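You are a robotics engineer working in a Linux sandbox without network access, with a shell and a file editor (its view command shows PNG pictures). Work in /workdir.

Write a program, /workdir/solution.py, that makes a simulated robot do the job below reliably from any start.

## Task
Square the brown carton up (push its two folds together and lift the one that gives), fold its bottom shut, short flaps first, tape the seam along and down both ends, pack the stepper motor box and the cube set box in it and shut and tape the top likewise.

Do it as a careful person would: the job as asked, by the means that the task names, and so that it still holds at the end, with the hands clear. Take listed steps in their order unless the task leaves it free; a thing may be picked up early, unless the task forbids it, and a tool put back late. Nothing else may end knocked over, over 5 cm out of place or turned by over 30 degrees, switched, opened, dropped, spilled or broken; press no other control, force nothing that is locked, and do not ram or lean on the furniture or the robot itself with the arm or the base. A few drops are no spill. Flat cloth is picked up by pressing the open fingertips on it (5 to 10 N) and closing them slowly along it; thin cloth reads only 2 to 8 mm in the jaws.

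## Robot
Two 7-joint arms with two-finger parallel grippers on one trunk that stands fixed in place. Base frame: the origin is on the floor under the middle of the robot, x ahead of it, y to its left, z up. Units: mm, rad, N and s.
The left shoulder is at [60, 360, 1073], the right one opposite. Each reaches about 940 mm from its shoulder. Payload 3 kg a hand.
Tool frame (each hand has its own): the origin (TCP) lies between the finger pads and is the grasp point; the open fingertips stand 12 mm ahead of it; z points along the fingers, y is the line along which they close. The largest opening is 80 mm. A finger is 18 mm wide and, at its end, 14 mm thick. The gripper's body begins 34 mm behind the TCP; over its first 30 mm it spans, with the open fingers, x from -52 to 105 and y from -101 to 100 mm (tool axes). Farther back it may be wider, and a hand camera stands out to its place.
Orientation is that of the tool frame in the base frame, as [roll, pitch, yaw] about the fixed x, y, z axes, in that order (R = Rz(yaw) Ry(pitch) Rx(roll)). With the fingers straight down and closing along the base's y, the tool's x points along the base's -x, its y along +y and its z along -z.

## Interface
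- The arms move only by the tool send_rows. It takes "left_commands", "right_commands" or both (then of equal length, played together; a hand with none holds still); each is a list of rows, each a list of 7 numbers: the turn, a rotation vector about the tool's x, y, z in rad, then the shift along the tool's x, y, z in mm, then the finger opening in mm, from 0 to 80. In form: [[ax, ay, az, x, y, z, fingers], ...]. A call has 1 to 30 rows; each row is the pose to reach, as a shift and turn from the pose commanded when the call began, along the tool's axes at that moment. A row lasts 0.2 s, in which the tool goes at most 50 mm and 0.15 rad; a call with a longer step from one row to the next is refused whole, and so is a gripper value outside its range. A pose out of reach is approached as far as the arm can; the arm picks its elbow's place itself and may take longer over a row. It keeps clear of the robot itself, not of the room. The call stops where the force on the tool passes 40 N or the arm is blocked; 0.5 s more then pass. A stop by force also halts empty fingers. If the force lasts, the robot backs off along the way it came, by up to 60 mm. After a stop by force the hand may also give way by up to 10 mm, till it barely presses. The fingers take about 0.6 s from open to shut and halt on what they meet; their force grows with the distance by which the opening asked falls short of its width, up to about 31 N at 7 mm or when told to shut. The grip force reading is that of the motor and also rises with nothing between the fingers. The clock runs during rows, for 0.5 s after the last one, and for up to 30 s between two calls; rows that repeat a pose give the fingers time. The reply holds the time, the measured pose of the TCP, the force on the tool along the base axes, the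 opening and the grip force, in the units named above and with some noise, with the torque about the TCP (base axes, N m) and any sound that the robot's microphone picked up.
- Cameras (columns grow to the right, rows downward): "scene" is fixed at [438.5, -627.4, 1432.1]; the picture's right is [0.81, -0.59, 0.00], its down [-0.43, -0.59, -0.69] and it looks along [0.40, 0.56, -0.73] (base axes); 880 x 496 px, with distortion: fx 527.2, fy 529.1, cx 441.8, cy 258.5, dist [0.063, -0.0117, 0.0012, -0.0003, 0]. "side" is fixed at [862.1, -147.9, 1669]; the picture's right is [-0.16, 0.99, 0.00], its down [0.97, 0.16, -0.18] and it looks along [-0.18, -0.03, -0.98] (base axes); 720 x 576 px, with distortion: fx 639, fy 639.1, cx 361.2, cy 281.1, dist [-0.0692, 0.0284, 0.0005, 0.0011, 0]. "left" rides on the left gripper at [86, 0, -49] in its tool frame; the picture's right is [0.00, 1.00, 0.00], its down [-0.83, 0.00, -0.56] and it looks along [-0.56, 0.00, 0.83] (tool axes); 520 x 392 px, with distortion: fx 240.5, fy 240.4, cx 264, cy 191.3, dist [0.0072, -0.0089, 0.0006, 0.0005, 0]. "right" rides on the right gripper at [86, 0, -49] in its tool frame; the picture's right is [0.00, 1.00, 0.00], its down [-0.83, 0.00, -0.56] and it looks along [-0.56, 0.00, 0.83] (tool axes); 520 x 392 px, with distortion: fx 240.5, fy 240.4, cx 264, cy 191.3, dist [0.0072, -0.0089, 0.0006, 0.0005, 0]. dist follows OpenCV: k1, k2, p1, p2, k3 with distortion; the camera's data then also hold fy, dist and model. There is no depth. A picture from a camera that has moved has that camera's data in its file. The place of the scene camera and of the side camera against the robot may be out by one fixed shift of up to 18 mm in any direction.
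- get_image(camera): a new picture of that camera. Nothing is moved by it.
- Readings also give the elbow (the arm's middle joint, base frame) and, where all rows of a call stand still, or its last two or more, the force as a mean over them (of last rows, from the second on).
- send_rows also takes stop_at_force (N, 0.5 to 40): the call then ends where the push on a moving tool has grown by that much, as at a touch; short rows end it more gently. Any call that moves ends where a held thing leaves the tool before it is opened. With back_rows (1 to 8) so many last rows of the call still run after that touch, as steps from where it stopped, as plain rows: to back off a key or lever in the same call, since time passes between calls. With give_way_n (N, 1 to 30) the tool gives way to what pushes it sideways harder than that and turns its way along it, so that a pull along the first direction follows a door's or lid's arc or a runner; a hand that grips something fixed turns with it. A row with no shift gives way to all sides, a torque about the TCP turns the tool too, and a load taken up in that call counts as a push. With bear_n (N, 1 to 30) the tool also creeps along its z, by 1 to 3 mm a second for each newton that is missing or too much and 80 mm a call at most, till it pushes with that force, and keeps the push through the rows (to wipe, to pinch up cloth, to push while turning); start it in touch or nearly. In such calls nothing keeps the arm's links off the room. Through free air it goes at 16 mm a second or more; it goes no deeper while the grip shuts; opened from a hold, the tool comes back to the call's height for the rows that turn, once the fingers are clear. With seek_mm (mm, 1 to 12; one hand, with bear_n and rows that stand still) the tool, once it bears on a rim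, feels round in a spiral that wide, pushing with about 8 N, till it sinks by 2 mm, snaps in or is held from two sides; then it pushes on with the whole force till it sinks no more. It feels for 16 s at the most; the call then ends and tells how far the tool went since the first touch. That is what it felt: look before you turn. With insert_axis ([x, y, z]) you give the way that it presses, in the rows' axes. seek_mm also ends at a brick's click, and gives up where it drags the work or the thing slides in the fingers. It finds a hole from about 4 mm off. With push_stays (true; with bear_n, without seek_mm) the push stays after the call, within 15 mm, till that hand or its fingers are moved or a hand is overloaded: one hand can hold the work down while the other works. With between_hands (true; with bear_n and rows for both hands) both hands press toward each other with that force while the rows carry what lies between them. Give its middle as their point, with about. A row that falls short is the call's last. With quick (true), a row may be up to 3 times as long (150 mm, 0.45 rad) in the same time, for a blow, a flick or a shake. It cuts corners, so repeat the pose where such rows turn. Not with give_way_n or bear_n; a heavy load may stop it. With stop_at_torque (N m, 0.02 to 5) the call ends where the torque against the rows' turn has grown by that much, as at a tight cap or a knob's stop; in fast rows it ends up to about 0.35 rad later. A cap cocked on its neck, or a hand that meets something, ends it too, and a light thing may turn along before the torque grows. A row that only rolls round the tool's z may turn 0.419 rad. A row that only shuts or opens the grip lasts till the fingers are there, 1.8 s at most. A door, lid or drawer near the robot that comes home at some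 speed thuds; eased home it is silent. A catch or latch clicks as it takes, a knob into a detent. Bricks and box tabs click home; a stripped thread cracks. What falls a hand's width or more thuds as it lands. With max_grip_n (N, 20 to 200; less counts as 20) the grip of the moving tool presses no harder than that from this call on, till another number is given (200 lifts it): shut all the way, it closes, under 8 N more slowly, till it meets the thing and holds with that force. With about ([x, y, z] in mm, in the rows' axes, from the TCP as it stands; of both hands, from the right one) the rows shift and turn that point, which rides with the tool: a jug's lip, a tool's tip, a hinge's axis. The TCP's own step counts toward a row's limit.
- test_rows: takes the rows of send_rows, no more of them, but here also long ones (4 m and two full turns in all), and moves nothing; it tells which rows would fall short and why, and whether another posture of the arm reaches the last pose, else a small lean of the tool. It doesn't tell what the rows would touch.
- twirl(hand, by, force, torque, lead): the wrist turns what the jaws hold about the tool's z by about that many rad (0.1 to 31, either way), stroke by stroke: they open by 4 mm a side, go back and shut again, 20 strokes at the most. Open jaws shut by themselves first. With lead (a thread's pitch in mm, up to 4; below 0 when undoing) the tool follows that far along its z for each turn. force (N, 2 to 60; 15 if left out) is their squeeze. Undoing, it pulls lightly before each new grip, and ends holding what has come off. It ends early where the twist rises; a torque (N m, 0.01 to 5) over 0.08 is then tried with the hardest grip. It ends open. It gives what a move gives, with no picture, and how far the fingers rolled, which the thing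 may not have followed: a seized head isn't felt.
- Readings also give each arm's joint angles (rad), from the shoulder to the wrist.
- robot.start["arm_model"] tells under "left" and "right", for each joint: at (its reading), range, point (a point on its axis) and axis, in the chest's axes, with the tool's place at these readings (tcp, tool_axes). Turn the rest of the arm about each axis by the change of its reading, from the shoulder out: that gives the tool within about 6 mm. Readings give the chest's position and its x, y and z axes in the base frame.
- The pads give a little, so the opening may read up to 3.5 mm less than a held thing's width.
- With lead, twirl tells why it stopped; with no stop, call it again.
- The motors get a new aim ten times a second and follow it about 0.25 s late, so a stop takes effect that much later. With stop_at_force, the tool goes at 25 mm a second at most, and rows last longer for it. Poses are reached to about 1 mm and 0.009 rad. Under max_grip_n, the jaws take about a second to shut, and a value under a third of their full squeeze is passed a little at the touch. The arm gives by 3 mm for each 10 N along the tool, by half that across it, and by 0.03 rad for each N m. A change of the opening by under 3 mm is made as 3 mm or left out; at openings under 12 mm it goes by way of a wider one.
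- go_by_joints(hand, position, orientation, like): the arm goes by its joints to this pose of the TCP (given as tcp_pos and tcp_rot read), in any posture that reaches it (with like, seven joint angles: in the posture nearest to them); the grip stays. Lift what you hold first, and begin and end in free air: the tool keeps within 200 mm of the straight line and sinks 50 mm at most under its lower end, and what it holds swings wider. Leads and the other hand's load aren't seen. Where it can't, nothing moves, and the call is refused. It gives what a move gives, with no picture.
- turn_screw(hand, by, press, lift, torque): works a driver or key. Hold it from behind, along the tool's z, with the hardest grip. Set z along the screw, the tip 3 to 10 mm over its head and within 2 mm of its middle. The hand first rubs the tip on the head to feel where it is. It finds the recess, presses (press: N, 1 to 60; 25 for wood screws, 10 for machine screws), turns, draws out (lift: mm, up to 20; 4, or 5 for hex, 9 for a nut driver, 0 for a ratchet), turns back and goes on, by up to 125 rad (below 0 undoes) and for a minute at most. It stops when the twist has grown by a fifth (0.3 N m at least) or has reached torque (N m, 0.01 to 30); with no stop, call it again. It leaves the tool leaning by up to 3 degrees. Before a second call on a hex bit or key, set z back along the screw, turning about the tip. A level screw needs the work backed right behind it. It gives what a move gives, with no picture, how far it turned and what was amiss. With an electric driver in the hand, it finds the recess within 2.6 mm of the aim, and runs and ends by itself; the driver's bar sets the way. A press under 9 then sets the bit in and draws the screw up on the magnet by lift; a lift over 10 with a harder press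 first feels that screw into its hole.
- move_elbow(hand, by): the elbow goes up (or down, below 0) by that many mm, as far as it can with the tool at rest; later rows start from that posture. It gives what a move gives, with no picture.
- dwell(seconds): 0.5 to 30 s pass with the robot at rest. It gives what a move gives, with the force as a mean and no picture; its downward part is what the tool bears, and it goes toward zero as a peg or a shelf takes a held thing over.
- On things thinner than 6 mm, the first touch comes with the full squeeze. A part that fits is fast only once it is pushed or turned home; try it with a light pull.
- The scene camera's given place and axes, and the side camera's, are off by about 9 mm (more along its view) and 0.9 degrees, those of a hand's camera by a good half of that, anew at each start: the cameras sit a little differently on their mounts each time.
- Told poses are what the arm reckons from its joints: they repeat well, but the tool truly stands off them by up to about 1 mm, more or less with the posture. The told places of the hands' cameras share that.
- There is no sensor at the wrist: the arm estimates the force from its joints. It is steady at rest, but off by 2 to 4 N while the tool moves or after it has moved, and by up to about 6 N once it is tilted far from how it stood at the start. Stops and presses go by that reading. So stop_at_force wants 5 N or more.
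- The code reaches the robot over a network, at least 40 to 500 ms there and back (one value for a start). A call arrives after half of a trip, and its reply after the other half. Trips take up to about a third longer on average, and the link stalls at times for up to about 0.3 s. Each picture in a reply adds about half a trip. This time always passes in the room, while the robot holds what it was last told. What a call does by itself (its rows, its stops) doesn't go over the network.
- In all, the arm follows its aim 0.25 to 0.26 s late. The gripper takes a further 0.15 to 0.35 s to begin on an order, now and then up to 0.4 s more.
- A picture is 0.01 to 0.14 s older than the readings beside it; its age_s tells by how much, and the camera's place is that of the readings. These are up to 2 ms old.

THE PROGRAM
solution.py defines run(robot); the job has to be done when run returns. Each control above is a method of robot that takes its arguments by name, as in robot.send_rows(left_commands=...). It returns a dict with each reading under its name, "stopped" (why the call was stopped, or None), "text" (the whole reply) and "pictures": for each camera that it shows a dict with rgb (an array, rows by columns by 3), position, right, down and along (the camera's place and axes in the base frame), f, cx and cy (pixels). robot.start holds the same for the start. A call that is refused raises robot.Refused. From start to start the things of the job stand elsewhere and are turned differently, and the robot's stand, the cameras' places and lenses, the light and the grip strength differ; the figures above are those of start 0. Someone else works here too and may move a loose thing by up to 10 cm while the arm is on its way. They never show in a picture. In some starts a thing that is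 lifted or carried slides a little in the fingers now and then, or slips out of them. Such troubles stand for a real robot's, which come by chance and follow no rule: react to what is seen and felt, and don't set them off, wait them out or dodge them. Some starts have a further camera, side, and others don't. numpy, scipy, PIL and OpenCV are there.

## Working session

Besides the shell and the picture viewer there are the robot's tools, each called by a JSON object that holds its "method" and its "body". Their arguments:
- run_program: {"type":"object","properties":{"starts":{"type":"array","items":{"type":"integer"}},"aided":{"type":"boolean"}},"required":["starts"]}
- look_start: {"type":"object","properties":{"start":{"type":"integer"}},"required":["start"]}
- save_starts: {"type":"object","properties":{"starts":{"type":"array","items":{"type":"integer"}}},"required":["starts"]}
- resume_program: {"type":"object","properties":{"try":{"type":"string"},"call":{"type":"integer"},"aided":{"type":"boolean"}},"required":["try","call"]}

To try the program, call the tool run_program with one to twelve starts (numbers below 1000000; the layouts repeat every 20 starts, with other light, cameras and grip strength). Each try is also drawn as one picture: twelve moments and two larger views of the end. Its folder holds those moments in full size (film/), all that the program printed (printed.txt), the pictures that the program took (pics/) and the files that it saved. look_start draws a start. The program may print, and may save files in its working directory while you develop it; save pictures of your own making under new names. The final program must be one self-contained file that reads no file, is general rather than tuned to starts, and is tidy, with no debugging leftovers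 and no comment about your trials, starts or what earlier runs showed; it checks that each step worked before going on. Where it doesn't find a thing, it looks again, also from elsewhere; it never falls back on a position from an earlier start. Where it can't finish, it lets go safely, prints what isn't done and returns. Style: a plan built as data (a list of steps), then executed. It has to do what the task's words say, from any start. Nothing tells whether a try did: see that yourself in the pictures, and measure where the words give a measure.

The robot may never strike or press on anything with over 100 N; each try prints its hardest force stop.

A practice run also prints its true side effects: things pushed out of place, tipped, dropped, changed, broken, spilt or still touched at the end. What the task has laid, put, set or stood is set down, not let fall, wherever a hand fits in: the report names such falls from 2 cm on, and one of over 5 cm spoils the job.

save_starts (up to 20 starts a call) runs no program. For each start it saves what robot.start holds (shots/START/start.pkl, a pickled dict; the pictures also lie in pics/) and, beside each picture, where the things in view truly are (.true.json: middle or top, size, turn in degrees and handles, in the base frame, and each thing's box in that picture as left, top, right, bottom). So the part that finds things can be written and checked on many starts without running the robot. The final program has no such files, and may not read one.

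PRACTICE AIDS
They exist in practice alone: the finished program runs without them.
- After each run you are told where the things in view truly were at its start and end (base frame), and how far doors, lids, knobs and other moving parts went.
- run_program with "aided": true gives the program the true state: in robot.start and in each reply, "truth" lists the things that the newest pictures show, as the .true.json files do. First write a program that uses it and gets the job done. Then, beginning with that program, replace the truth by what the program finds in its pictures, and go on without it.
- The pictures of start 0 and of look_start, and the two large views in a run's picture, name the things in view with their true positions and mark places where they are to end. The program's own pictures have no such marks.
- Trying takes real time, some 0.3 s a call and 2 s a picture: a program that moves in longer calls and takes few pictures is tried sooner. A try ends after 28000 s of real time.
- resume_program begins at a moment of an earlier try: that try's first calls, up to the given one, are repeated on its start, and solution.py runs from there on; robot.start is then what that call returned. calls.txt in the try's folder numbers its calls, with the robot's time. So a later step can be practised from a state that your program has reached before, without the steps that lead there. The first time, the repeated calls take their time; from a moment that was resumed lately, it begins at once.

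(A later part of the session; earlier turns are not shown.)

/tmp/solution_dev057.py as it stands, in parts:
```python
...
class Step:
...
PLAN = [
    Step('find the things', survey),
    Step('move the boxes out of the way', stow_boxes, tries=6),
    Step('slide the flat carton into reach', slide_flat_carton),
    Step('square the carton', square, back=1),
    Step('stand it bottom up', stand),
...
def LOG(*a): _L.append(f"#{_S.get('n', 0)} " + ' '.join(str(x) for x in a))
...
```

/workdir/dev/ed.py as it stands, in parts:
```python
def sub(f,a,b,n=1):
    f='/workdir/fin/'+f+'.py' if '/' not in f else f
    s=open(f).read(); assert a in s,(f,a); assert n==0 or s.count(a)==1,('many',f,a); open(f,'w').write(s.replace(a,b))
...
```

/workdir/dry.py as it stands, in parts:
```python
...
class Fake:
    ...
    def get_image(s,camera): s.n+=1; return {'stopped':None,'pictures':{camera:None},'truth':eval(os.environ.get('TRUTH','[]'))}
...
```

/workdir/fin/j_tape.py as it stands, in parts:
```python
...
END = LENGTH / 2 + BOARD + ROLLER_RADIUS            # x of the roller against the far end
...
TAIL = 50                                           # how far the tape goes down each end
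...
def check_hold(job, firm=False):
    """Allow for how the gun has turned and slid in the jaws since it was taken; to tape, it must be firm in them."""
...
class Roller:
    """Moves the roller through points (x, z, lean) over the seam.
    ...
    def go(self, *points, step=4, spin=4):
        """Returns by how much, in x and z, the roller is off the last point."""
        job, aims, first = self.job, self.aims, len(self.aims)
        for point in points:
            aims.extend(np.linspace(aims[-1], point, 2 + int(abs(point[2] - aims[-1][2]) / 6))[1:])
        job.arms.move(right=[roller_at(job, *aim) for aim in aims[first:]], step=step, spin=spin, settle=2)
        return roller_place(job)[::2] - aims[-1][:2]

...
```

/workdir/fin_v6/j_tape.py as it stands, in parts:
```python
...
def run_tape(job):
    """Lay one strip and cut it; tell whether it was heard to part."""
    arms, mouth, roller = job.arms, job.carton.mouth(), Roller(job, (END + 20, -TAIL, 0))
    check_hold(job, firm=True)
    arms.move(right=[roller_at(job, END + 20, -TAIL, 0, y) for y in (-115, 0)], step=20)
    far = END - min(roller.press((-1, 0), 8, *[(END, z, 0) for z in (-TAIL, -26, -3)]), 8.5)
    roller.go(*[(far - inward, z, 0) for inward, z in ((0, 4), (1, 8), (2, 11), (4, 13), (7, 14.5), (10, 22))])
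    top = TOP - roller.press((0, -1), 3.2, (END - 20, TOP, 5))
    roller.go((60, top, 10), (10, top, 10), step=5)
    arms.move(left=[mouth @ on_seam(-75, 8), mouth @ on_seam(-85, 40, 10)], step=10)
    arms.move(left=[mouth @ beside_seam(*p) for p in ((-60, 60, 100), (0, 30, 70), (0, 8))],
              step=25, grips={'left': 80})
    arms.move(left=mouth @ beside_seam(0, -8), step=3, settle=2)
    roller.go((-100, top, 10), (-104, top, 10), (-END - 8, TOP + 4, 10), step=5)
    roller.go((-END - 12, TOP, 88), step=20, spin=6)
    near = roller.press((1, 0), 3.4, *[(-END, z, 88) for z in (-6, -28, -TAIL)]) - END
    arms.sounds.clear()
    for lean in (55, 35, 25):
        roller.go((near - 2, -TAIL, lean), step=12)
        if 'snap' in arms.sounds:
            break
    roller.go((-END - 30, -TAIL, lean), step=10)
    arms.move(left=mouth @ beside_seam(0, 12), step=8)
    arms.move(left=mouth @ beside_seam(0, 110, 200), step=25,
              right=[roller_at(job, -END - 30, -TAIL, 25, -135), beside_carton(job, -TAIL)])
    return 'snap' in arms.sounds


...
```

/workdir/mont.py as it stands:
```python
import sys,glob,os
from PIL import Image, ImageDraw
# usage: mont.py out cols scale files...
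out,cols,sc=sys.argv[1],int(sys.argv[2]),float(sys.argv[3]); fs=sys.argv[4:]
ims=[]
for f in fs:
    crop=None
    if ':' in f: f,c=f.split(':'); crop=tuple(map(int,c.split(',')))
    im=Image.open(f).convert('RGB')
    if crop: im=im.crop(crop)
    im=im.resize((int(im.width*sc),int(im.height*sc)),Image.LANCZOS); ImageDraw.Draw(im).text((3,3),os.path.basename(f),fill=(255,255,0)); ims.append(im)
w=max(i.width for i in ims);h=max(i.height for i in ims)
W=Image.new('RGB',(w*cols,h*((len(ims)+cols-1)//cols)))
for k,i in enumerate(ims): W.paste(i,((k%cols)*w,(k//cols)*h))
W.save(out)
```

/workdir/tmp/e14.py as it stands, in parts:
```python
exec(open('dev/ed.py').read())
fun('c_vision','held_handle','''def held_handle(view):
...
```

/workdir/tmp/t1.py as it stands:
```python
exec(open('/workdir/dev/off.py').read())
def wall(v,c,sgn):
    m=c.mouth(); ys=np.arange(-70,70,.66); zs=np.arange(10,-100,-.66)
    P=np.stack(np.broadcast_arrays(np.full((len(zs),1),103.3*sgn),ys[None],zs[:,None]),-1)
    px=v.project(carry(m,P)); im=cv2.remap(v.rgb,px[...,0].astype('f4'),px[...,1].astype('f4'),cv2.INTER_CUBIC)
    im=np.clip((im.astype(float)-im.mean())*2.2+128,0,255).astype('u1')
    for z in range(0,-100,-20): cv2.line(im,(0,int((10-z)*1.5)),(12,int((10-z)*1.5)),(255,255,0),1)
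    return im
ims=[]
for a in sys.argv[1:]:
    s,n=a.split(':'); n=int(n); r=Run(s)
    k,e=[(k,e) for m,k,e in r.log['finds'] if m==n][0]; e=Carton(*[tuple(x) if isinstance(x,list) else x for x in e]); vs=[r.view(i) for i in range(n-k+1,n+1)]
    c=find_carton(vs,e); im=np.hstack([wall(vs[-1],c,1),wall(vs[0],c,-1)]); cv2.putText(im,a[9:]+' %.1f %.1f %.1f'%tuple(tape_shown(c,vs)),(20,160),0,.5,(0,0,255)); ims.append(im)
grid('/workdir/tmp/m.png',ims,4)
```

```bash
cd /workdir && cat dev/wrap.py | head -120; cat fin/k_plan.py
```

```text
# ================= development wrapper (not part of the final program)
import json as _json, traceback as _tb, dataclasses as _dc, sys as _sys, time as _time
_L = []; _S = {}; _G = globals()
def _f(v, d=1): return np.array2string(np.round(np.asarray(v, float), d), separator=',', max_line_width=999, suppress_small=True).replace(' ', '').replace('.,', ',').replace('.]', ']')
def LOG(*a): _L.append(f"#{_S.get('n', 0)} " + ' '.join(str(x) for x in a))
def _true(truth):
    t = {x['name']: x for x in truth}; out = []
    c, b = t.get('brown carton'), t.get('brown carton back wall')
    if c and b: out.append(f"C{_f((np.array(c['centre']) + b['centre']) / 2)} y{c['yaw']} t{c['tilt']} w{180 - b['now']:.0f}")
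    elif c: out.append(f"Cfront{_f(c['centre'])} y{c['yaw']} t{c['tilt']}")
    for end in ('bottom', 'top'):
        a = [t.get(f'brown carton {s} {end} flap', {}).get('now') for s in ('back', 'left', 'front', 'right')]
        if any(x and abs(x) > 2 for x in a): out.append(end[0] + '(' + ','.join('-' if x is None else '%.0f' % x for x in a) + ')')
    for n, k in ((STEPPER, 'S'), (CUBE, 'Q'), ('red tape gun', 'G')):
        if n in t: out.append(f"{k}{_f(t[n]['centre'])} y{t[n]['yaw']}" + (f" t{t[n]['tilt']}" if t[n]['tilt'] else ''))
    return ' '.join(out)
class _Robot:
    def __init__(s, r): s.r = r; s.start = r.start; s.Refused = r.Refused; s.truth = {}; s.pics = []
    def __getattr__(s, name):
        def call(**kw):
            try: rep = getattr(s.r, name)(**kw)
            except s.r.Refused as e: _S['n'] += 1; LOG('REFUSED', name, str(e)[:200]); raise
            _S['n'] += 1; job = _S.get('job'); who = ' '.join(f.f_code.co_name for f in _frames() if f.f_code.co_name not in _SKIP)[:40]
            if name == 'get_image':
                s.truth = {t['name']: t for t in rep.get('truth') or []}
                g = s.truth.get('red tape gun'); inhand = ' inhand' + _f(carry(np.linalg.inv(job.arms.at('right')), g['centre'])) if g and job.arms.opening('right') < 30 else ''
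                LOG('pic', kw['camera'], who, inhand, _true(rep.get('truth') or [])); s.pics.append((_S['n'], kw['camera'], job.arms.opening(kw['camera']), rep.get('truth')))
            elif name == 'test_rows':
                if not rep['text'].startswith('every'): LOG('test', who, rep['text'][:130].replace('\n', '|'))
            else:
                hs = [h for h in HANDS if h + '_commands' in kw or name != 'send_rows' or np.linalg.norm(rep[h + '_contact_force']) > 7]; txt = []
                for h in hs:
                    p = np.array(rep[h + '_tcp_pos']); aim = job.arms.aim[h]
                    aim = carry(aim, kw[h + '_commands'][-1][3:6]) if h + '_commands' in kw else aim[:3, 3]
                    txt.append(f"{h[0]}{_f(p, 0)} e{_f(p - aim)} F{_f(rep[h + '_contact_force'], 0)} o{rep[h + '_opening']}" + (f" T{_f(rep[h + '_wrist_torque'], 2)}" if np.linalg.norm(rep[h + '_wrist_torque']) > .25 else ''))
                extra = [l[:150] for l in rep['text'].split('\n') if l.startswith('heard') or 'out of reach' in l]
                LOG(f"{rep['time']:.0f}s", name[:4] if name != 'send_rows' else '', who, *txt, *extra, 'STOP ' + rep['stopped'][:110] if rep['stopped'] else ''); _S['t'] = rep['time']; _S.setdefault('joints', {})[_S['n']] = [rep[h + '_joint angles'] for h in HANDS]
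            return rep
        return call
_SKIP = {'call', '_go2', 'move', 'hear', 'carry_out', 'attempt', 'run', '_run', 'act', 'view', '<listcomp>', '<genexpr>', 'seek', 'reaches', 'wrapped', '<module>', '<lambda>', 'follow'}
def _frames():
    f = _sys._getframe(1)
    while f and f.f_globals is _G: yield f; f = f.f_back
def _show(v):
    if isinstance(v, Carton): return f"C{_f([v.x, v.y])} y{v.yaw:.1f} w{v.wall:.1f} f{_f(v.flaps, 0)} r{v.roll} p{v.pitch} b{v.bench:.1f}"
    if isinstance(v, Box): return f"B{_f([v.x, v.y])} y{v.yaw:.1f} {v.size}"
    if isinstance(v, np.ndarray) and v.shape == (4, 4): return f"T{_f(v[:3, 3])} y{yaw_of(v[:, 0]):.1f} z{np.degrees(np.arcsin(v[2, 0])):.1f}"
    if isinstance(v, (tuple, list)): return '(' + ' '.join(_show(x) for x in v) + ')'
    return f'{v:.2f}' if isinstance(v, float) else str(v)
def _watch(name):
    fn = _G[name]
    def wrapped(*a, **k):
        t = _time.process_time(); r = fn(*a, **k)
        if not (name == 'refit_box' and len(a) >= 4 or name == 'refit_gun' and any(f.f_code.co_name == 'find_gun' for f in _frames())):
            LOG('=', name, _show(r), f'{_time.process_time() - t:.1f}s')
            if name == 'find_carton': _S['finds'].append((_S['n'], len(a[0]), _dc.astuple(a[1])))
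        return r
    _G[name] = wrapped
for _n in ('find_flat_carton', 'calibrate', 'find_carton', 'find_box', 'refit_box', 'find_gun', 'tape_shown', 'bench_edges', 'feel_bench', 'carton_shift', 'held_handle', 'refit_gun'):
    if _n in _G: _watch(_n)
_go = Roller.go
def _go2(self, *p, **k):
    r = _go(self, *p, **k); LOG('= go', _f(p[-1]), 'off', _f(r), 'grip', self.job.arms.reply['right_grasp_force']); return r
Roller.go = _go2
def _pack(v):
    if isinstance(v, (Carton, Box)): return {'_': type(v).__name__, 'v': [_pack(getattr(v, f.name)) for f in _dc.fields(v)]}
    if isinstance(v, Camera): return {'_': 'Camera', 'v': _pack(vars(v))}
    if isinstance(v, np.ndarray): return {'_': 'array', 'v': v.tolist()}
    if isinstance(v, dict): return {k: _pack(x) for k, x in v.items()}
    if isinstance(v, (tuple, list)): return {'_': type(v).__name__, 'v': [_pack(x) for x in v]}
    return v.item() if isinstance(v, np.generic) else v
def _unpack(v):
    if not isinstance(v, dict): return v
    k = v.get('_')
    if k is None: return {a: _unpack(x) for a, x in v.items()}
    if k == 'array': return np.array(v['v'])
    if k == 'Camera': c = Camera(); vars(c).update(_unpack(v['v'])); return c
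    x = [_unpack(y) for y in v['v']]
    return tuple(x) if k == 'tuple' else x if k == 'list' else _G[k](*x)
_run0, _carry_out, _Job = run, carry_out, Job
def print(*a):
    LOG('PRINT', *a); _sys.stdout.write(f"#{_S['n']} " + ' '.join(map(str, a))[:170] + '\n')
def Job(robot):
    job = _S['job'] = _Job(robot)
    if RESUME:
        st = _unpack(RESUME['state']); job.arms.aim, job.arms.grip = st.pop('aim'), st.pop('grip'); vars(job).update(st)
    return job
def carry_out(job, step, again):
    i = [s.name for s in PLAN].index(step.name)
    if RESUME and i < RESUME['step'] and not _S.get('begun'): return
    _S['begun'] = True
    if i > LAST: raise SystemExit
    LOG('STEP', i, step.name)
    _S['states'].append({'step': i, 'n': _S['n'], 'state': _pack({**{k: v for k, v in vars(job).items() if k not in ('arms', 'views', 'held_view')}, 'aim': job.arms.aim, 'grip': job.arms.grip})})
    return _carry_out(job, step, again)
_withdraw = withdraw
def withdraw(job):
    if _S.get('begun'): _withdraw(job)
def run(robot):
    _S.update(n=RESUME['n'] if RESUME else 0, states=[], finds=[]); r = _Robot(robot)
    try: _run0(r)
    except SystemExit: pass
    except Exception: LOG(_tb.format_exc()); _sys.stdout.write(_tb.format_exc()[-700:])
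    finally:
        open('log.txt', 'w').write('\n'.join(_L) + '\n')
        _json.dump({'states': _S['states'], 'pics': r.pics, 'finds': _S['finds'], 'joints': _S.get('joints')}, open('log.json', 'w'), default=float)
# ---------------------------------------------------------------- the plan

@dataclass(frozen=True)
class Step:
    name: str
    act: callable
    args: tuple = ()
    tries: int = 4
    back: int = 0       # how many of the steps before it are repeated if it goes wrong


PLAN = [
    Step('find the things', survey),
    Step('move the boxes out of the way', stow_boxes, tries=6),
    Step('slide the flat carton into reach', slide_flat_carton),
    Step('square the carton', square, back=1),
    Step('stand it bottom up', stand),
    Step('spread the long bottom flaps', spread_long_flaps),
    Step('fold the short bottom flaps', fold_short_flaps, (True,)),
    Step('fold the long bottom flaps', fold_long_flaps, (False,)),
    Step('ready the gun for the bottom', ready_gun, tries=6),
    Step('tape the bottom', tape, tries=6, back=1),
    Step('leave the gun in its place', return_gun, tries=6),
    Step('check the bottom tape', check_tape, back=3),
    Step('turn the carton over', turn_over),
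    Step('spread the long top flaps', spread_long_flaps),
    Step('pack the stepper motor box', pack, (STEPPER, -1), tries=6),
    Step('pack the cube set box', pack, (CUBE, 1), tries=6),
    Step('fold the short top flaps', fold_short_flaps, (False,)),
    Step('fold the long top flaps', fold_long_flaps, (True,)),
    Step('ready the gun for the top', ready_gun, tries=6),
    Step('tape the top', tape, tries=6, back=1),
    Step('leave the gun in its place again', return_gun, tries=6),
    Step('check the top tape', check_tape, back=3),
]


def let_go(job, hands):
    if min(map(job.arms.opening, hands)) < 78:
        job.arms.jaws(**{hand: min(job.arms.opening(hand) + 20, 80) for hand in hands})
    job.rest(*hands)


def withdraw(job):
    """Put the gun back if it is in hand, let go, and take the hands up and away: together, or else one by one."""
    arms = job.arms
    for _ in range(3):
        if job.gun_hold is not None and arms.opening('right') > 15:
            attempt('taking the gun away', take_gun_away, job)
    if job.gun_hold is not None:
        job.gun, job.gun_hold = arms.at('right') @ np.linalg.inv(job.gun_hold), None
    for hands in (HANDS, ['right'], ['left'], ['right']):
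        if attempt('letting go', let_go, job, hands) and all(np.allclose(arms.aim[h], REST[h]) for h in HANDS):
            break
    for hand in HANDS:
        if arms.aim[hand][2, 3] > job.headroom() - 60:
            arms.ease(hand, REST[hand])


def carry_out(job, step, again):
    """Do a step; if it is done again, the carton may have shifted."""
    if again and job.carton:
        job.see_carton()
    step.act(job, *step.args)


def run(robot):
    job, index, failures, done = Job(robot), 0, Counter(), True
    while index < len(PLAN):
        step = PLAN[index]
        done = attempt(step.name, carry_out, job, step, not done)
        withdraw(job)
        failures[step] += not done
        if failures[step] == step.tries:
            print('Not done: ' + '; '.join(left.name for left in PLAN[index:]) + '.')
            return
        index += 1 if done else -step.back
    print('The carton is packed, shut and taped.')
```

```bash
cd /workdir && cat > exp/scan.py <<'E'
_press0 = Roller.press
def _scan(self, way, lag, *points):
    if tuple(way) != (-1, 0): return _press0(self, way, lag, *points)
    check_hold(self.job, firm=True); arms = self.job.arms; out = []
    free = self.go((END + 11, -65, SL), step=10)
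    for z in range(-65, 2, 4):
        arms.sounds.clear()
        off = self.go((END - 1, self.aims[-1][1], SL), (END - 1, z, SL), (END - SD, z, SL))
        out.append(f"{z}:{(off - free)[0]:.1f}/{arms.reply['right_wrist_torque'][1]:.2f}" + ('*' if 'rip' in arms.sounds else ''))
        if z == -53:
            for c in ('scene', 'right', 'left'): arms.robot.get_image(camera=c) if c != 'scene' else arms.robot.r.get_image(camera=c)
    LOG('SCAN', ' '.join(out))
    return 8
Roller.press = _scan
PLAN[11] = Step('check the bottom tape', check_tape, tries=1)
SL, SD, FAR_LEAN = 0, 13, 0
E
grep -n "self.robot\|sounds" fin/d_arms.py | head; python b.py last=11 resume=runs/059_start70:9 extra=exp/scan.py
```

```text
35:        self.robot, self.reply, self.sounds = robot, robot.start, []
72:            return self.robot.test_rows(**self.commands(paths))['text'].startswith('every row is in reach')
73:        except self.robot.Refused:
84:            self.hear(self.robot.send_rows(**self.commands(part), **({'stop_at_force': touch} if touch else {})))
96:        self.sounds += [word for text in reply['text'].split('\n') if text.startswith('heard')
103:        self.hear(self.robot.dwell(seconds=seconds))
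108:            self.hear(self.robot.go_by_joints(
111:        except self.robot.Refused:
resume at call 185
```

{"method": "resume_program", "body": {"try": "059_start70", "call": 185, "aided": true}}

```text
start 70: the program ran to its end; ended at 1090 s after 361 calls; force stops 0; side effects: none; picture: runs/061_start70/film.png
truly, at the start (base frame, mm): brown carton middle [744.0, -113.0, 742.0], turned -119.0 degrees; stepper motor box middle [759.0, 201.0, 765.0], turned 37.0 degrees; brown carton inside top [710.0, -93.0, 813.0], turned -119.0 degrees; cube set box middle [782.0, 96.0, 755.0], turned 37.0 degrees; brown carton back bottom flap middle [605.0, -195.0, 751.0], turned to 0.0 degrees (shut 90.0, open 0.0); brown carton right bottom flap middle [594.0, -223.0, 744.0], turned to -0.0 degrees (shut 90.0, open 0.0); brown carton back wall middle [676.0, -235.0, 751.0], turned to 178.0 degrees (shut 90.0, open 0.0); brown carton right wall middle [661.0, -261.0, 744.0], turned to 2.0 degrees (shut 90.0, open 0.0); brown carton front bottom flap middle [673.0, -73.0, 742.0], turned to 0.0 degrees (shut 90.0, open 0.0); brown carton left bottom flap middle [692.0, -49.0, 748.0], turned to 0.0 degrees (shut 90.0, open 0.0); brown carton back top flap middle [747.0, -274.0, 751.0], turned to 0.0 degrees (shut 90.0, open 0.0); brown carton right top flap middle [729.0, -299.0, 744.0], turned to -0.0 degrees (shut 90.0, open 0.0); brown carton left wall middle [759.0, -86.0, 748.0], turned to 2.0 degrees (shut 90.0, open 0.0); brown carton front top flap middle [815.0, -152.0, 742.0], turned to 0.0 degrees (shut 90.0, open 0.0); brown carton left top flap middle [827.0, -124.0, 748.0], turned to 0.0 degrees (shut 90.0, open 0.0)
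truly, at the end (base frame, mm): brown carton middle [684.0, 3.0, 856.0], turned 171.0 degrees; stepper motor box middle [596.0, 298.0, 765.0], turned 0.0 degrees; brown carton inside top [673.0, -68.0, 896.0], turned 171.0 degrees; cube set box middle [793.0, 297.0, 755.0], turned 0.0 degrees; brown carton back wall middle [656.0, -138.0, 856.0], turned to 92.5 degrees (shut 90.0, open 0.0); brown carton back bottom flap middle [662.0, -102.0, 902.0], turned to 90.3 degrees (shut 90.0, open 0.0); brown carton right bottom flap middle [604.0, -58.0, 895.0], turned to 95.1 degrees (shut 90.0, open 0.0); brown carton right wall middle [569.0, -52.0, 856.0], turned to 87.5 degrees (shut 90.0, open 0.0); brown carton back top flap middle [656.0, -138.0, 775.0], turned to 0.3 degrees (shut 90.0, open 0.0); brown carton left bottom flap middle [736.0, -76.0, 895.0], turned to 94.6 degrees (shut 90.0, open 0.0); brown carton front bottom flap middle [678.0, -32.0, 902.0], turned to 90.5 degrees (shut 90.0, open 0.0); brown carton right top flap middle [569.0, -51.0, 779.0], turned to 0.0 degrees (shut 90.0, open 0.0); brown carton left wall middle [771.0, -83.0, 856.0], turned to 87.5 degrees (shut 90.0, open 0.0)
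truly, parts that move: brown carton back bottom flap turns from 90 (shut) to 0 (open) degrees: 0 at the start, 0 to 90.5 on the way, 90.3 at the end; brown carton right bottom flap turns from 90 (shut) to 0 (open) degrees: -0 at the start, -0 to 95.4 on the way, 95.1 at the end; brown carton back wall turns from 90 (shut) to 0 (open) degrees: 178 at the start, 91.9 to 178 on the way, 92.5 at the end; brown carton right wall turns from 90 (shut) to 0 (open) degrees: 2 at the start, 2 to 88.1 on the way, 87.5 at the end; brown carton front bottom flap turns from 90 (shut) to 0 (open) degrees: 0 at the start, 0 to 90.5 on the way, 90.5 at the end; brown carton left bottom flap turns from 90 (shut) to 0 (open) degrees: 0 at the start, 0 to 94.6 on the way, 94.6 at the end; brown carton back top flap turns from 90 (shut) to 0 (open) degrees: 0 at the start, -1.3 to 1.3 on the way, 0.3 at the end; brown carton right top flap turns from 90 (shut) to 0 (open) degrees: -0 at the start, -0 to -0 on the way, 0 at the end
#244 Trouble (tape the bottom): the roller does not bear on the carton.
#323 Trouble (tape the bottom): the tape gun has slid in the jaws.
#418 Trouble (tape the bottom): the tape gun has slid in the jaws.
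```

```bash
cd /workdir && cp solution_052.py solution.py; grep -h "SCAN\|= tape_shown\|PRINT\|held_handle" runs/061_start70/log.txt | cut -c1-330; grep -n "= go \[" -B1 runs/061_start70/log.txt | cut -c1-200 | head -44; ls runs/061_start70/pics/*.png | sed 's/.*\///; s/.png//' | tr '\n' ' '
```

```text
#210 = held_handle T[0,0,0.7] y0.0 z-10.9 0.0s
#213 = held_handle T[0,0,0.1] y0.0 z-17.3 0.0s
#215 = held_handle T[0,0,-0.1] y0.0 z-17.3 0.0s
#235 SCAN -65:5.3/-0.92 -61:4.8/-0.85 -57:4.4/-0.91 -53:4.8/-1.07 -49:4.6/-0.95 -45:4.2/-0.70 -41:4.5/-1.03 -37:5.0/-1.06* -33:4.8/-0.99 -29:4.3/-0.91* -25:4.4/-1.02* -21:4.7/-1.05 -17:4.1/-0.90 -13:5.2/-0.97 -9:4.8/-1.12 -5:4.7/-1.14* -1:4.7/-0.88*
#237 = held_handle T[0,0,-4.2] y0.0 z-12.0 0.0s
#244 PRINT Trouble (tape the bottom): the roller does not bear on the carton.
#247 = held_handle T[0,0,-15.2] y0.0 z-0.5 0.0s
#249 = held_handle T[0,0,-19.9] y0.0 z4.1 0.0s
#252 = held_handle T[0,0,-11.4] y0.0 z-4.2 0.0s
#296 = held_handle T[0,0,0.6] y0.0 z-11.0 0.0s
#299 = held_handle T[0,0,0.1] y0.0 z-18.0 0.0s
#301 = held_handle T[0,0,0] y0.0 z-17.9 0.0s
#321 SCAN -65:6.9/-0.81 -61:6.9/-0.87 -57:6.2/-0.88 -53:6.7/-0.91 -49:5.9/-0.84 -45:5.9/-0.97 -41:5.5/-0.92 -37:5.2/-0.87* -33:5.7/-0.98 -29:5.4/-1.04* -25:5.3/-1.00* -21:5.0/-0.94 -17:5.8/-0.94 -13:5.0/-0.92 -9:5.3/-1.04 -5:5.4/-0.98 -1:5.4/-0.80*
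#323 = held_handle T[0,0,-17.4] y0.0 z0.7 0.0s
#323 PRINT Trouble (tape the bottom): the tape gun has slid in the jaws.
#326 = held_handle T[0,0,-21] y0.0 z4.6 0.0s
#328 = held_handle T[0,0,-22] y0.0 z5.9 0.0s
#331 = held_handle T[0,0,0.4] y0.0 z-15.6 0.0s
#391 = held_handle T[0,0,1.2] y0.0 z-10.9 0.0s
#394 = held_handle T[0,0,0.2] y0.0 z-16.5 0.0s
#396 = held_handle T[0,0,-0] y0.0 z-16.3 0.0s
#416 SCAN -65:6.5/-0.80 -61:6.2/-0.88 -57:5.8/-0.81 -53:5.6/-0.77 -49:5.4/-0.83 -45:5.8/-0.91 -41:5.9/-0.81 -37:5.7/-0.87* -33:5.7/-0.82 -29:5.6/-0.82* -25:6.1/-1.08 -21:5.5/-0.77 -17:6.2/-0.74 -13:5.9/-0.86 -9:5.5/-0.91 -5:5.8/-0.77* -1:5.2/-0.89
#418 = held_handle T[0,0,-6] y0.0 z-9.1 0.0s
#418 PRINT Trouble (tape the bottom): the tape gun has slid in the jaws.
#421 = held_handle T[0,0,-11.6] y0.0 z-3.4 0.0s
#423 = held_handle T[0,0,-16.1] y0.0 z1.1 0.0s
#426 = held_handle T[0,0,-12.8] y0.0 z-1.2 0.0s
#471 = held_handle T[0,0,0.8] y0.0 z-10.9 0.0s
#474 = held_handle T[0,0,0] y0.0 z-16.7 0.0s
#476 = held_handle T[0,0,-0.1] y0.0 z-17.2 0.0s
#496 SCAN -65:4.9/-0.96 -61:4.8/-0.96 -57:4.5/-1.04 -53:4.8/-1.01 -49:5.2/-0.80 -45:4.7/-0.82 -41:5.1/-0.88 -37:5.1/-0.89* -33:4.8/-1.02 -29:5.0/-0.92* -25:5.2/-0.83* -21:5.2/-0.96 -17:5.5/-1.00 -13:5.6/-1.06 -9:5.6/-0.77 -5:5.4/-0.88* -1:5.1/-0.85
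#498 = held_handle T[0,0,0.1] y0.0 z-15.8 0.0s
#507 = held_handle T[0,0,0.9] y0.0 z-14.6 0.0s
#518 = held_handle T[0,0,0.6] y0.0 z-13.3 0.0s
#521 = held_handle T[0,0,-0] y0.0 z-20.3 0.0s
#539 = tape_shown (1.00 1.00 1.00) 0.0s
39-#216 433s  go _scan run_tape tape l[614,-59,918] e[0.1,-1.3,5] F[-0,1,10] o44.9 r[842,-99,1024] e[0.2,-0.2,-0.1] F[-2,0,1] o22.1 T[-0.51,-0.03,-0.09] 
40:#216 = go [126.2,-65,0] off [0.7,-0.1] grip 22.0
41-#217 435s  go _scan run_tape tape l[614,-59,918] e[-0.1,-1.3,5] F[-1,1,10] o44.9 r[820,-96,1025] e[1.4,-1.2,0.9] F[3,-2,-1] o22.6 T[-0.15,-0.92,-0.2] 
42:#217 = go [102.2,-65,0] off [6,0.2] grip 21.9
43-#218 437s  go _scan run_tape tape l[614,-58,918] e[-0.1,-1.2,5] F[-1,2,10] o44.9 r[820,-96,1029] e[1.3,-0.9,1.4] F[3,1,-1] o22.6 T[-0.21,-0.85,-0.12] 
44:#218 = go [102.2,-61,0] off [5.6,0.8] grip 22.1
45-#219 440s  go _scan run_tape tape l[614,-59,918] e[-0.2,-1.3,5] F[-1,1,10] o45.1 r[819,-96,1033] e[1,-0.9,0.8] F[1,-0,-3] o22.6 T[0.05,-0.91,-0.3] 
46:#219 = go [102.2,-57,0] off [5.2,0.2] grip 21.8
47-#220 442s  go _scan run_tape tape l[614,-59,918] e[-0.2,-1.3,4.9] F[-1,1,10] o45.1 r[820,-96,1036] e[1.4,-1,0.2] F[2,1,-3] o22.6 T[-0.06,-1.07,-0.28] 
48:#220 = go [102.2,-53,0] off [5.5,-0.4] grip 21.3
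--
51-#223 445s  go _scan run_tape tape l[614,-59,918] e[-0.3,-1.3,5] F[-2,2,10] o45.1 r[820,-96,1040] e[1.2,-0.8,0] F[1,1,-2] o22.6 T[-0.32,-0.95,-0.27] 
52:#223 = go [102.2,-49,0] off [5.3,-0.6] grip 22.0
53-#224 448s  go _scan run_tape tape l[614,-59,918] e[-0.3,-1.3,4.9] F[-2,1,10] o45.1 r[819,-95,1044] e[0.9,-0.6,0.1] F[3,-1,-2] o22.6 T[-0.03,-0.7,-0.16] 
54:#224 = go [102.2,-45,0] off [5,-0.5] grip 21.7
55-#225 450s  go _scan run_tape tape l[614,-59,918] e[-0.4,-1.3,5] F[-2,2,10] o45.1 r[819,-95,1048] e[1,-0.5,0.5] F[2,0,-4] o22.6 T[0.04,-1.03,-0.17] 
56:#225 = go [102.2,-41,0] off [5.2,-0.1] grip 21.8
57-#226 453s  go _scan run_tape tape l[614,-59,918] e[-0.3,-1.3,4.9] F[-2,2,10] o45.1 r[820,-95,1052] e[1.5,-0.2,0.5] F[2,0,-3] o22.6 T[-0.17,-1.06,-0.14] heard: rip 
58:#226 = go [102.2,-37,0] off [5.7,-0.2] grip 22.0
59-#227 455s  go _scan run_tape tape l[614,-59,918] e[-0.3,-1.3,4.9] F[-2,2,10] o45.1 r[820,-96,1056] e[1.2,-1.2,0.6] F[3,-0,-1] o22.6 T[-0.16,-0.99,-0.14] 
60:#227 = go [102.2,-33,0] off [5.6,-0.1] grip 22.5
61-#228 458s  go _scan run_tape tape l[614,-59,918] e[-0.4,-1.3,5] F[-2,2,10] o45.1 r[819,-96,1060] e[0.8,-1.1,-0.1] F[1,1,-3] o22.6 T[-0.06,-0.91,-0.33] heard: rip 
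62:#228 = go [102.2,-29,0] off [5.1,-0.7] grip 21.6
63-#229 460s  go _scan run_tape tape l[614,-59,918] e[-0.4,-1.3,4.9] F[-2,2,10] o45.1 r[819,-96,1064] e[0.7,-0.8,-0.3] F[2,1,-2] o22.6 T[-0.16,-1.02,-0.23] heard: rip 
64:#229 = go [102.2,-25,0] off [5.1,-1] grip 22.3
65-#230 462s  go _scan run_tape tape l[614,-59,918] e[-0.4,-1.3,4.9] F[-2,1,10] o45.1 r[819,-96,1067] e[0.9,-1.1,-0.6] F[2,0,-3] o22.6 T[0.05,-1.05,-0.11] 
66:#230 = go [102.2,-21,0] off [5.4,-1.3] grip 21.7
67-#231 465s  go _scan run_tape tape l[614,-59,918] e[-0.4,-1.3,4.9] F[-2,2,10] o45.1 r[819,-96,1072] e[0.6,-0.9,0.4] F[2,0,-1] o22.6 T[-0.3,-0.9,-0.27] 
68:#231 = go [102.2,-17,0] off [4.8,-0.2] grip 20.9
69-#232 467s  go _scan run_tape tape l[614,-58,918] e[-0.4,-1,5.1] F[-2,2,10] o45.1 r[820,-96,1076] e[1.6,-1.1,0.2] F[2,0,-2] o22.3 T[-0.11,-0.97,-0.34] 
70:#232 = go [102.2,-13,0] off [6,-0.5] grip 22.5
71-#233 470s  go _scan run_tape tape l[614,-58,918] e[-0.4,-1,5] F[-2,2,10] o45.1 r[820,-96,1080] e[1.3,-1,-0.1] F[0,0,-3] o22.3 T[-0.05,-1.12,-0.45] 
72:#233 = go [102.2,-9,0] off [5.5,-0.7] grip 21.9
73-#234 472s  go _scan run_tape tape l[614,-58,918] e[-0.3,-1,5] F[-2,2,10] o45.1 r[820,-95,1084] e[1.2,-0.2,-0.3] F[1,0,-1] o22.3 T[-0.28,-1.14,-0.22] heard: rip 
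74:#234 = go [102.2,-5,0] off [5.5,-1] grip 22.6
75-#235 474s  go _scan run_tape tape l[614,-58,918] e[-0.4,-1,5] F[-2,2,10] o45.1 r[820,-95,1087] e[1.2,-0.2,-0.4] F[1,2,-2] o22.3 T[-0.12,-0.88,-0.39] heard: rip 
76:#235 = go [102.2,-1,0] off [5.4,-1.1] grip 21.8
--
78-#236 478s  go run_tape tape l[614,-58,918] e[-0.3,-1,5] F[-2,1,10] o45.1 r[814,-94,1112] e[0.2,0.2,0.9] F[1,0,-1] o22.6 T[-0.17,-0.58,-0.46] heard: rip 
79:#236 = go [97.2,22,0] off [2.8,0.5] grip 22.4
--
82-#238 480s  go press _scan run_tape tape l[614,-58,918] e[-0.3,-0.9,5] F[-2,2,10] o45.1 r[796,-87,1116] e[0.4,-0.3,0.7] F[-0,-1,3] o22.3 T[-0.37,-0.65,-0.32] 
83:#238 = go [95.2,24.6,5] off [1.1,0.7] grip 21.8
84-#239 481s  go press _scan run_tape tape l[614,-58,918] e[-0.3,-0.9,5] F[-2,2,10] o45.1 r[797,-87,1103] e[1,-0.5,-0.7] F[0,0,-1] o23.0 T[-0.36,-1.01,-0.26] heard: rip 
223_left 224_right 236_left 237_right 239_left 243_right 248_right 251_right 253_right 260_scene 261_right 262_left 278_right 288_right 291_right 294_right 306_left 307_right 310_right 316_left 317_right 329_left 330_right 332_left 336_right 341_right 344_right 346_right 352_scene 353_right 354_left 370_right 373_right 375_right 378_right 390_left 391_right 394_right 400_right 412_right 417_left 418_right 430_left 431_right 433_left 437_right 441_right 444_right 446_right 453_scene 454_right 455_left 470_right 473_right 476_right 479_right 490_left 491_right 494_right 501_right 512_right 517_left 521_right 525_right 529_right 531_right 537_scene 538_right 539_left 554_right 564_right 575_right 578_right 590_right 596_left 597_right 
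```

```bash
cd /workdir && grep -h "= find_carton" runs/061_start70/log.txt | cut -c1-100; grep -h "= find_carton" runs/060_start70/log.txt | cut -c1-100 | head -5; P=runs/061_start70/pics; python mont.py tmp/m2.png 3 1 $P/261_right.png $P/353_right.png $P/260_scene.png:250,100,770,492
```

```text
#200 = find_carton C[684.7,-70.5] y-10.6 w88.9 f[53,92,53,93] r0 p0 b739.5 0.4s
#200 = find_carton C[684.7,-70.5] y-10.6 w88.9 f[53,92,52,93] r0 p0 b739.5 0.4s
#264 = find_carton C[657.6,-64.2] y-6.2 w88.3 f[88,92,89,97] r0 p0 b739.5 0.5s
#286 = find_carton C[683.9,-71.2] y-10.4 w88.5 f[90,91,90,100] r0 p0 b739.5 0.5s
#286 = find_carton C[683.9,-71.2] y-10.4 w88.5 f[90,91,90,100] r0 p0 b739.5 0.5s
#343 = find_carton C[671.2,-39.1] y-6.4 w88.3 f[90,84,90,103] r0 p0 b739.5 0.4s
#381 = find_carton C[683.8,-71] y-10.6 w88.4 f[90,82,90,107] r0 p0 b739.5 0.4s
#381 = find_carton C[683.8,-71] y-10.6 w88.4 f[90,82,90,107] r0 p0 b739.5 0.4s
#438 = find_carton C[669.1,-69.1] y-9.7 w88.2 f[89,81,89,109] r0 p0 b739.5 0.5s
#539 = find_carton C[669.9,-68.4] y-9.1 w88.5 f[85,82,85,92] r0 p0 b739.5 0.5s
#200 = find_carton C[684.3,-70.8] y-10.8 w89.2 f[53,92,53,93] r0 p0 b739.5 0.6s
#200 = find_carton C[684.3,-70.8] y-10.8 w89.2 f[53,92,53,93] r0 p0 b739.5 0.6s
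#278 = find_carton C[686.2,-71] y-9.9 w89.2 f[85,90,85,91] r0 p0 b739.5 0.5s
#282 = find_carton C[685.8,-70.9] y-10.4 w89.2 f[87,90,87,90] r0 p0 b739.5 0.5s
#289 = find_carton C[686.3,-70.9] y-9.9 w89.2 f[85,90,85,91] r0 p0 b739.5 0.5s
```

View /workdir/tmp/m2.png

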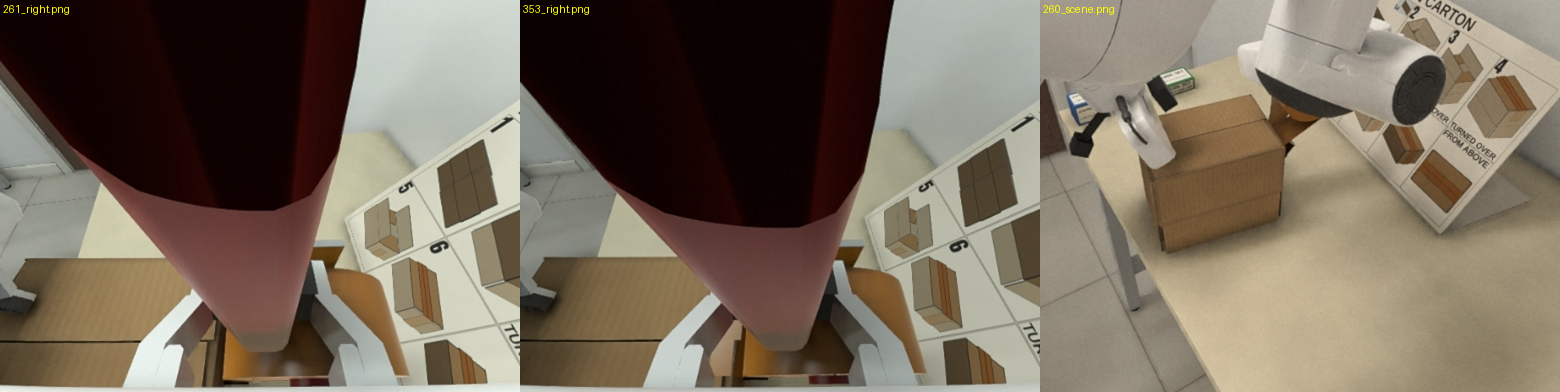

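```bash
cd /workdir && python tmp/t1.py 061_start70:264 061_start70:343 061_start70:438 061_start70:539 060_start70:278 060_start70:755 059_start70:276 059_start70:554 059_start70:805 059_start51:261 059_start51:488 059_start43:280 2>&1 | tail -3
```

```text
                                  ~~~^^^
  File "<string>", line 37, in __init__
AssertionError
```

View /workdir/tmp/m.png

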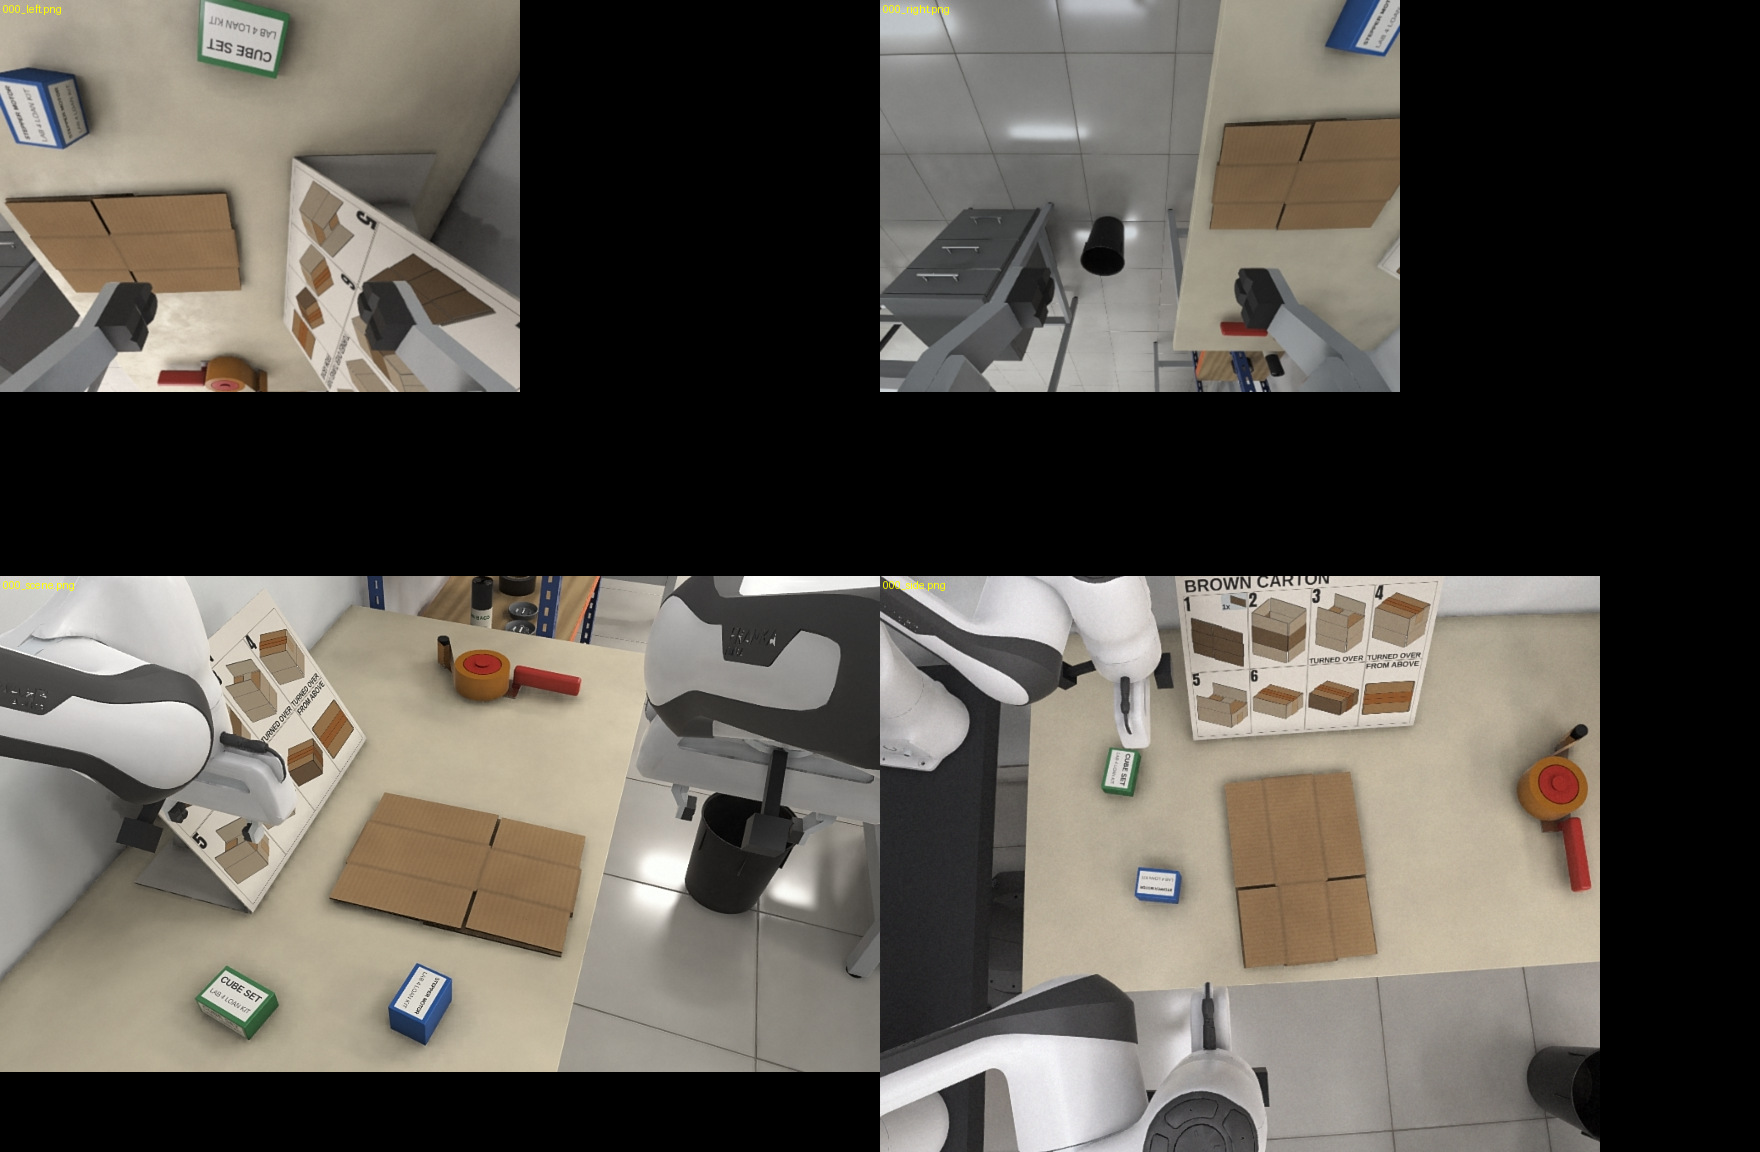

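```bash
cd /workdir && sed -n 28,48p dev/off.py; mkdir -p tmp/scene061 && for f in runs/061_start70/pics/*_scene.*; do cp $f tmp/scene061/; done; ls runs/061_start70/pics | head -5
```

```text
    if k=='Camera': c=Camera(); vars(c).update(unpack(v['v'])); return c
    x=[unpack(y) for y in v['v']]
    return tuple(x) if k=='tuple' else x if k=='list' else globals()[k](*x)
class Run:
    def __init__(s,d):
        s.d=d=d if '/' in d else '/workdir/runs/'+d; s.log=json.load(open(d+'/log.json'))
        s.states={x['step']:unpack(x['state']) for x in s.log['states']}; s.cams=s.states[max(s.states)]['cameras']
        fs=[f for f in sorted(glob.glob(d+'/pics/*.png'),key=lambda f:int(f.split('/')[-1].split('_')[0]))]
        fs=fs[-len(s.log['pics']):]; s.pics={p[0]:(f,p[2],p[3]) for f,p in zip(fs,s.log['pics'])}
        assert all(p[1] in f for f,p in zip(fs,s.log['pics']))
    def view(s,n): return mkview(s.pics[n][0],s.cams,s.pics[n][1])
223_left.json
223_left.png
224_right.json
224_right.png
236_left.json
```

```bash
cd /workdir && sed -i "s|glob.glob(d+'/pics/\*.png'),key|glob.glob(d+'/pics/*t.png'),key|" dev/off.py && rm tmp/m.png; python tmp/t1.py 061_start70:264 061_start70:343 061_start70:438 061_start70:539 060_start70:278 060_start70:755 059_start70:276 059_start70:554 059_start70:805 059_start51:261 059_start51:488 059_start43:280 2>&1 | tail -3
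```

```text
(no output)
```

View /workdir/tmp/m.png

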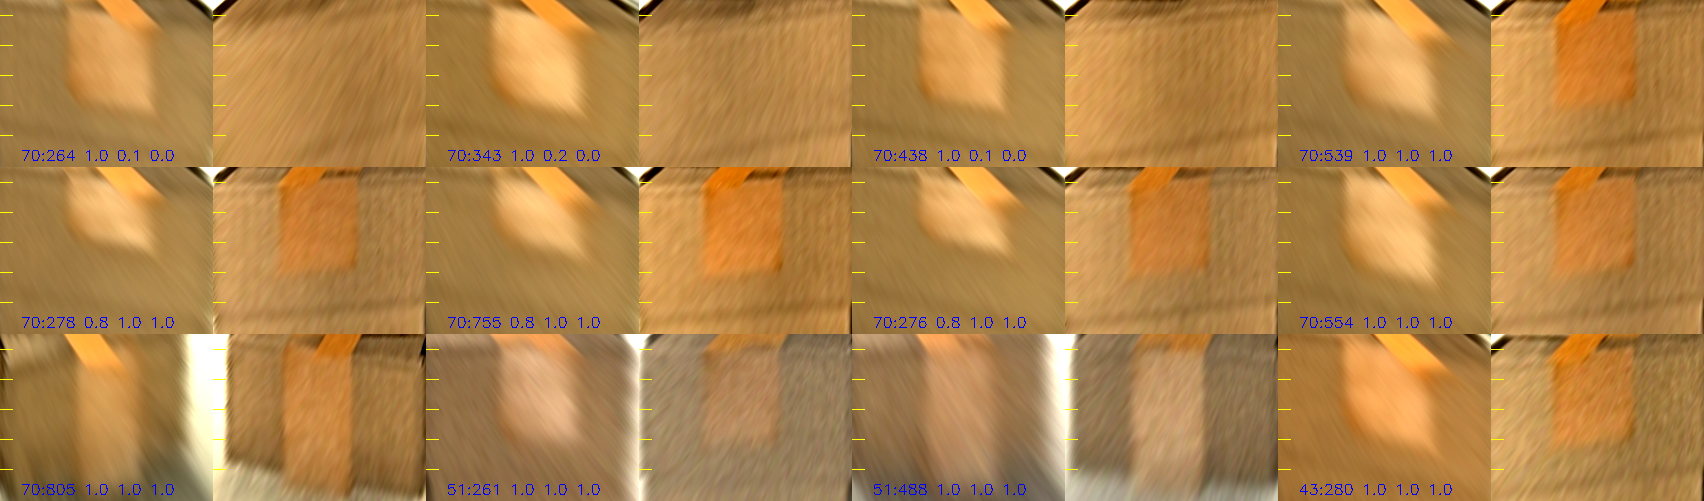

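```bash
cd /workdir
cp fin_v6/j_tape.py fin/j_tape.py && python - <<'E'
exec(open('dev/ed.py').read())
sub('j_tape',"""        for point in points:
            while (missing""","""        for point in points:
            if depth > 13:      # weak jaws are pried open; they press hardest while that goes on, so push anew
                self.go(self.aims[-1] - 8 * way)
            while (missing""")
sub('j_tape',"for z in (-TAIL, -26, -3)]), 8.5)","for z in (-TAIL, -40, -31, -18, -3)]), 8.5)")
E
cat > exp/once.py <<'E'
PLAN[11] = Step('check the bottom tape', check_tape, tries=1)
E
python b.py last=11 resume=runs/059_start70:9 extra=exp/once.py
```

```text
resume at call 185
```

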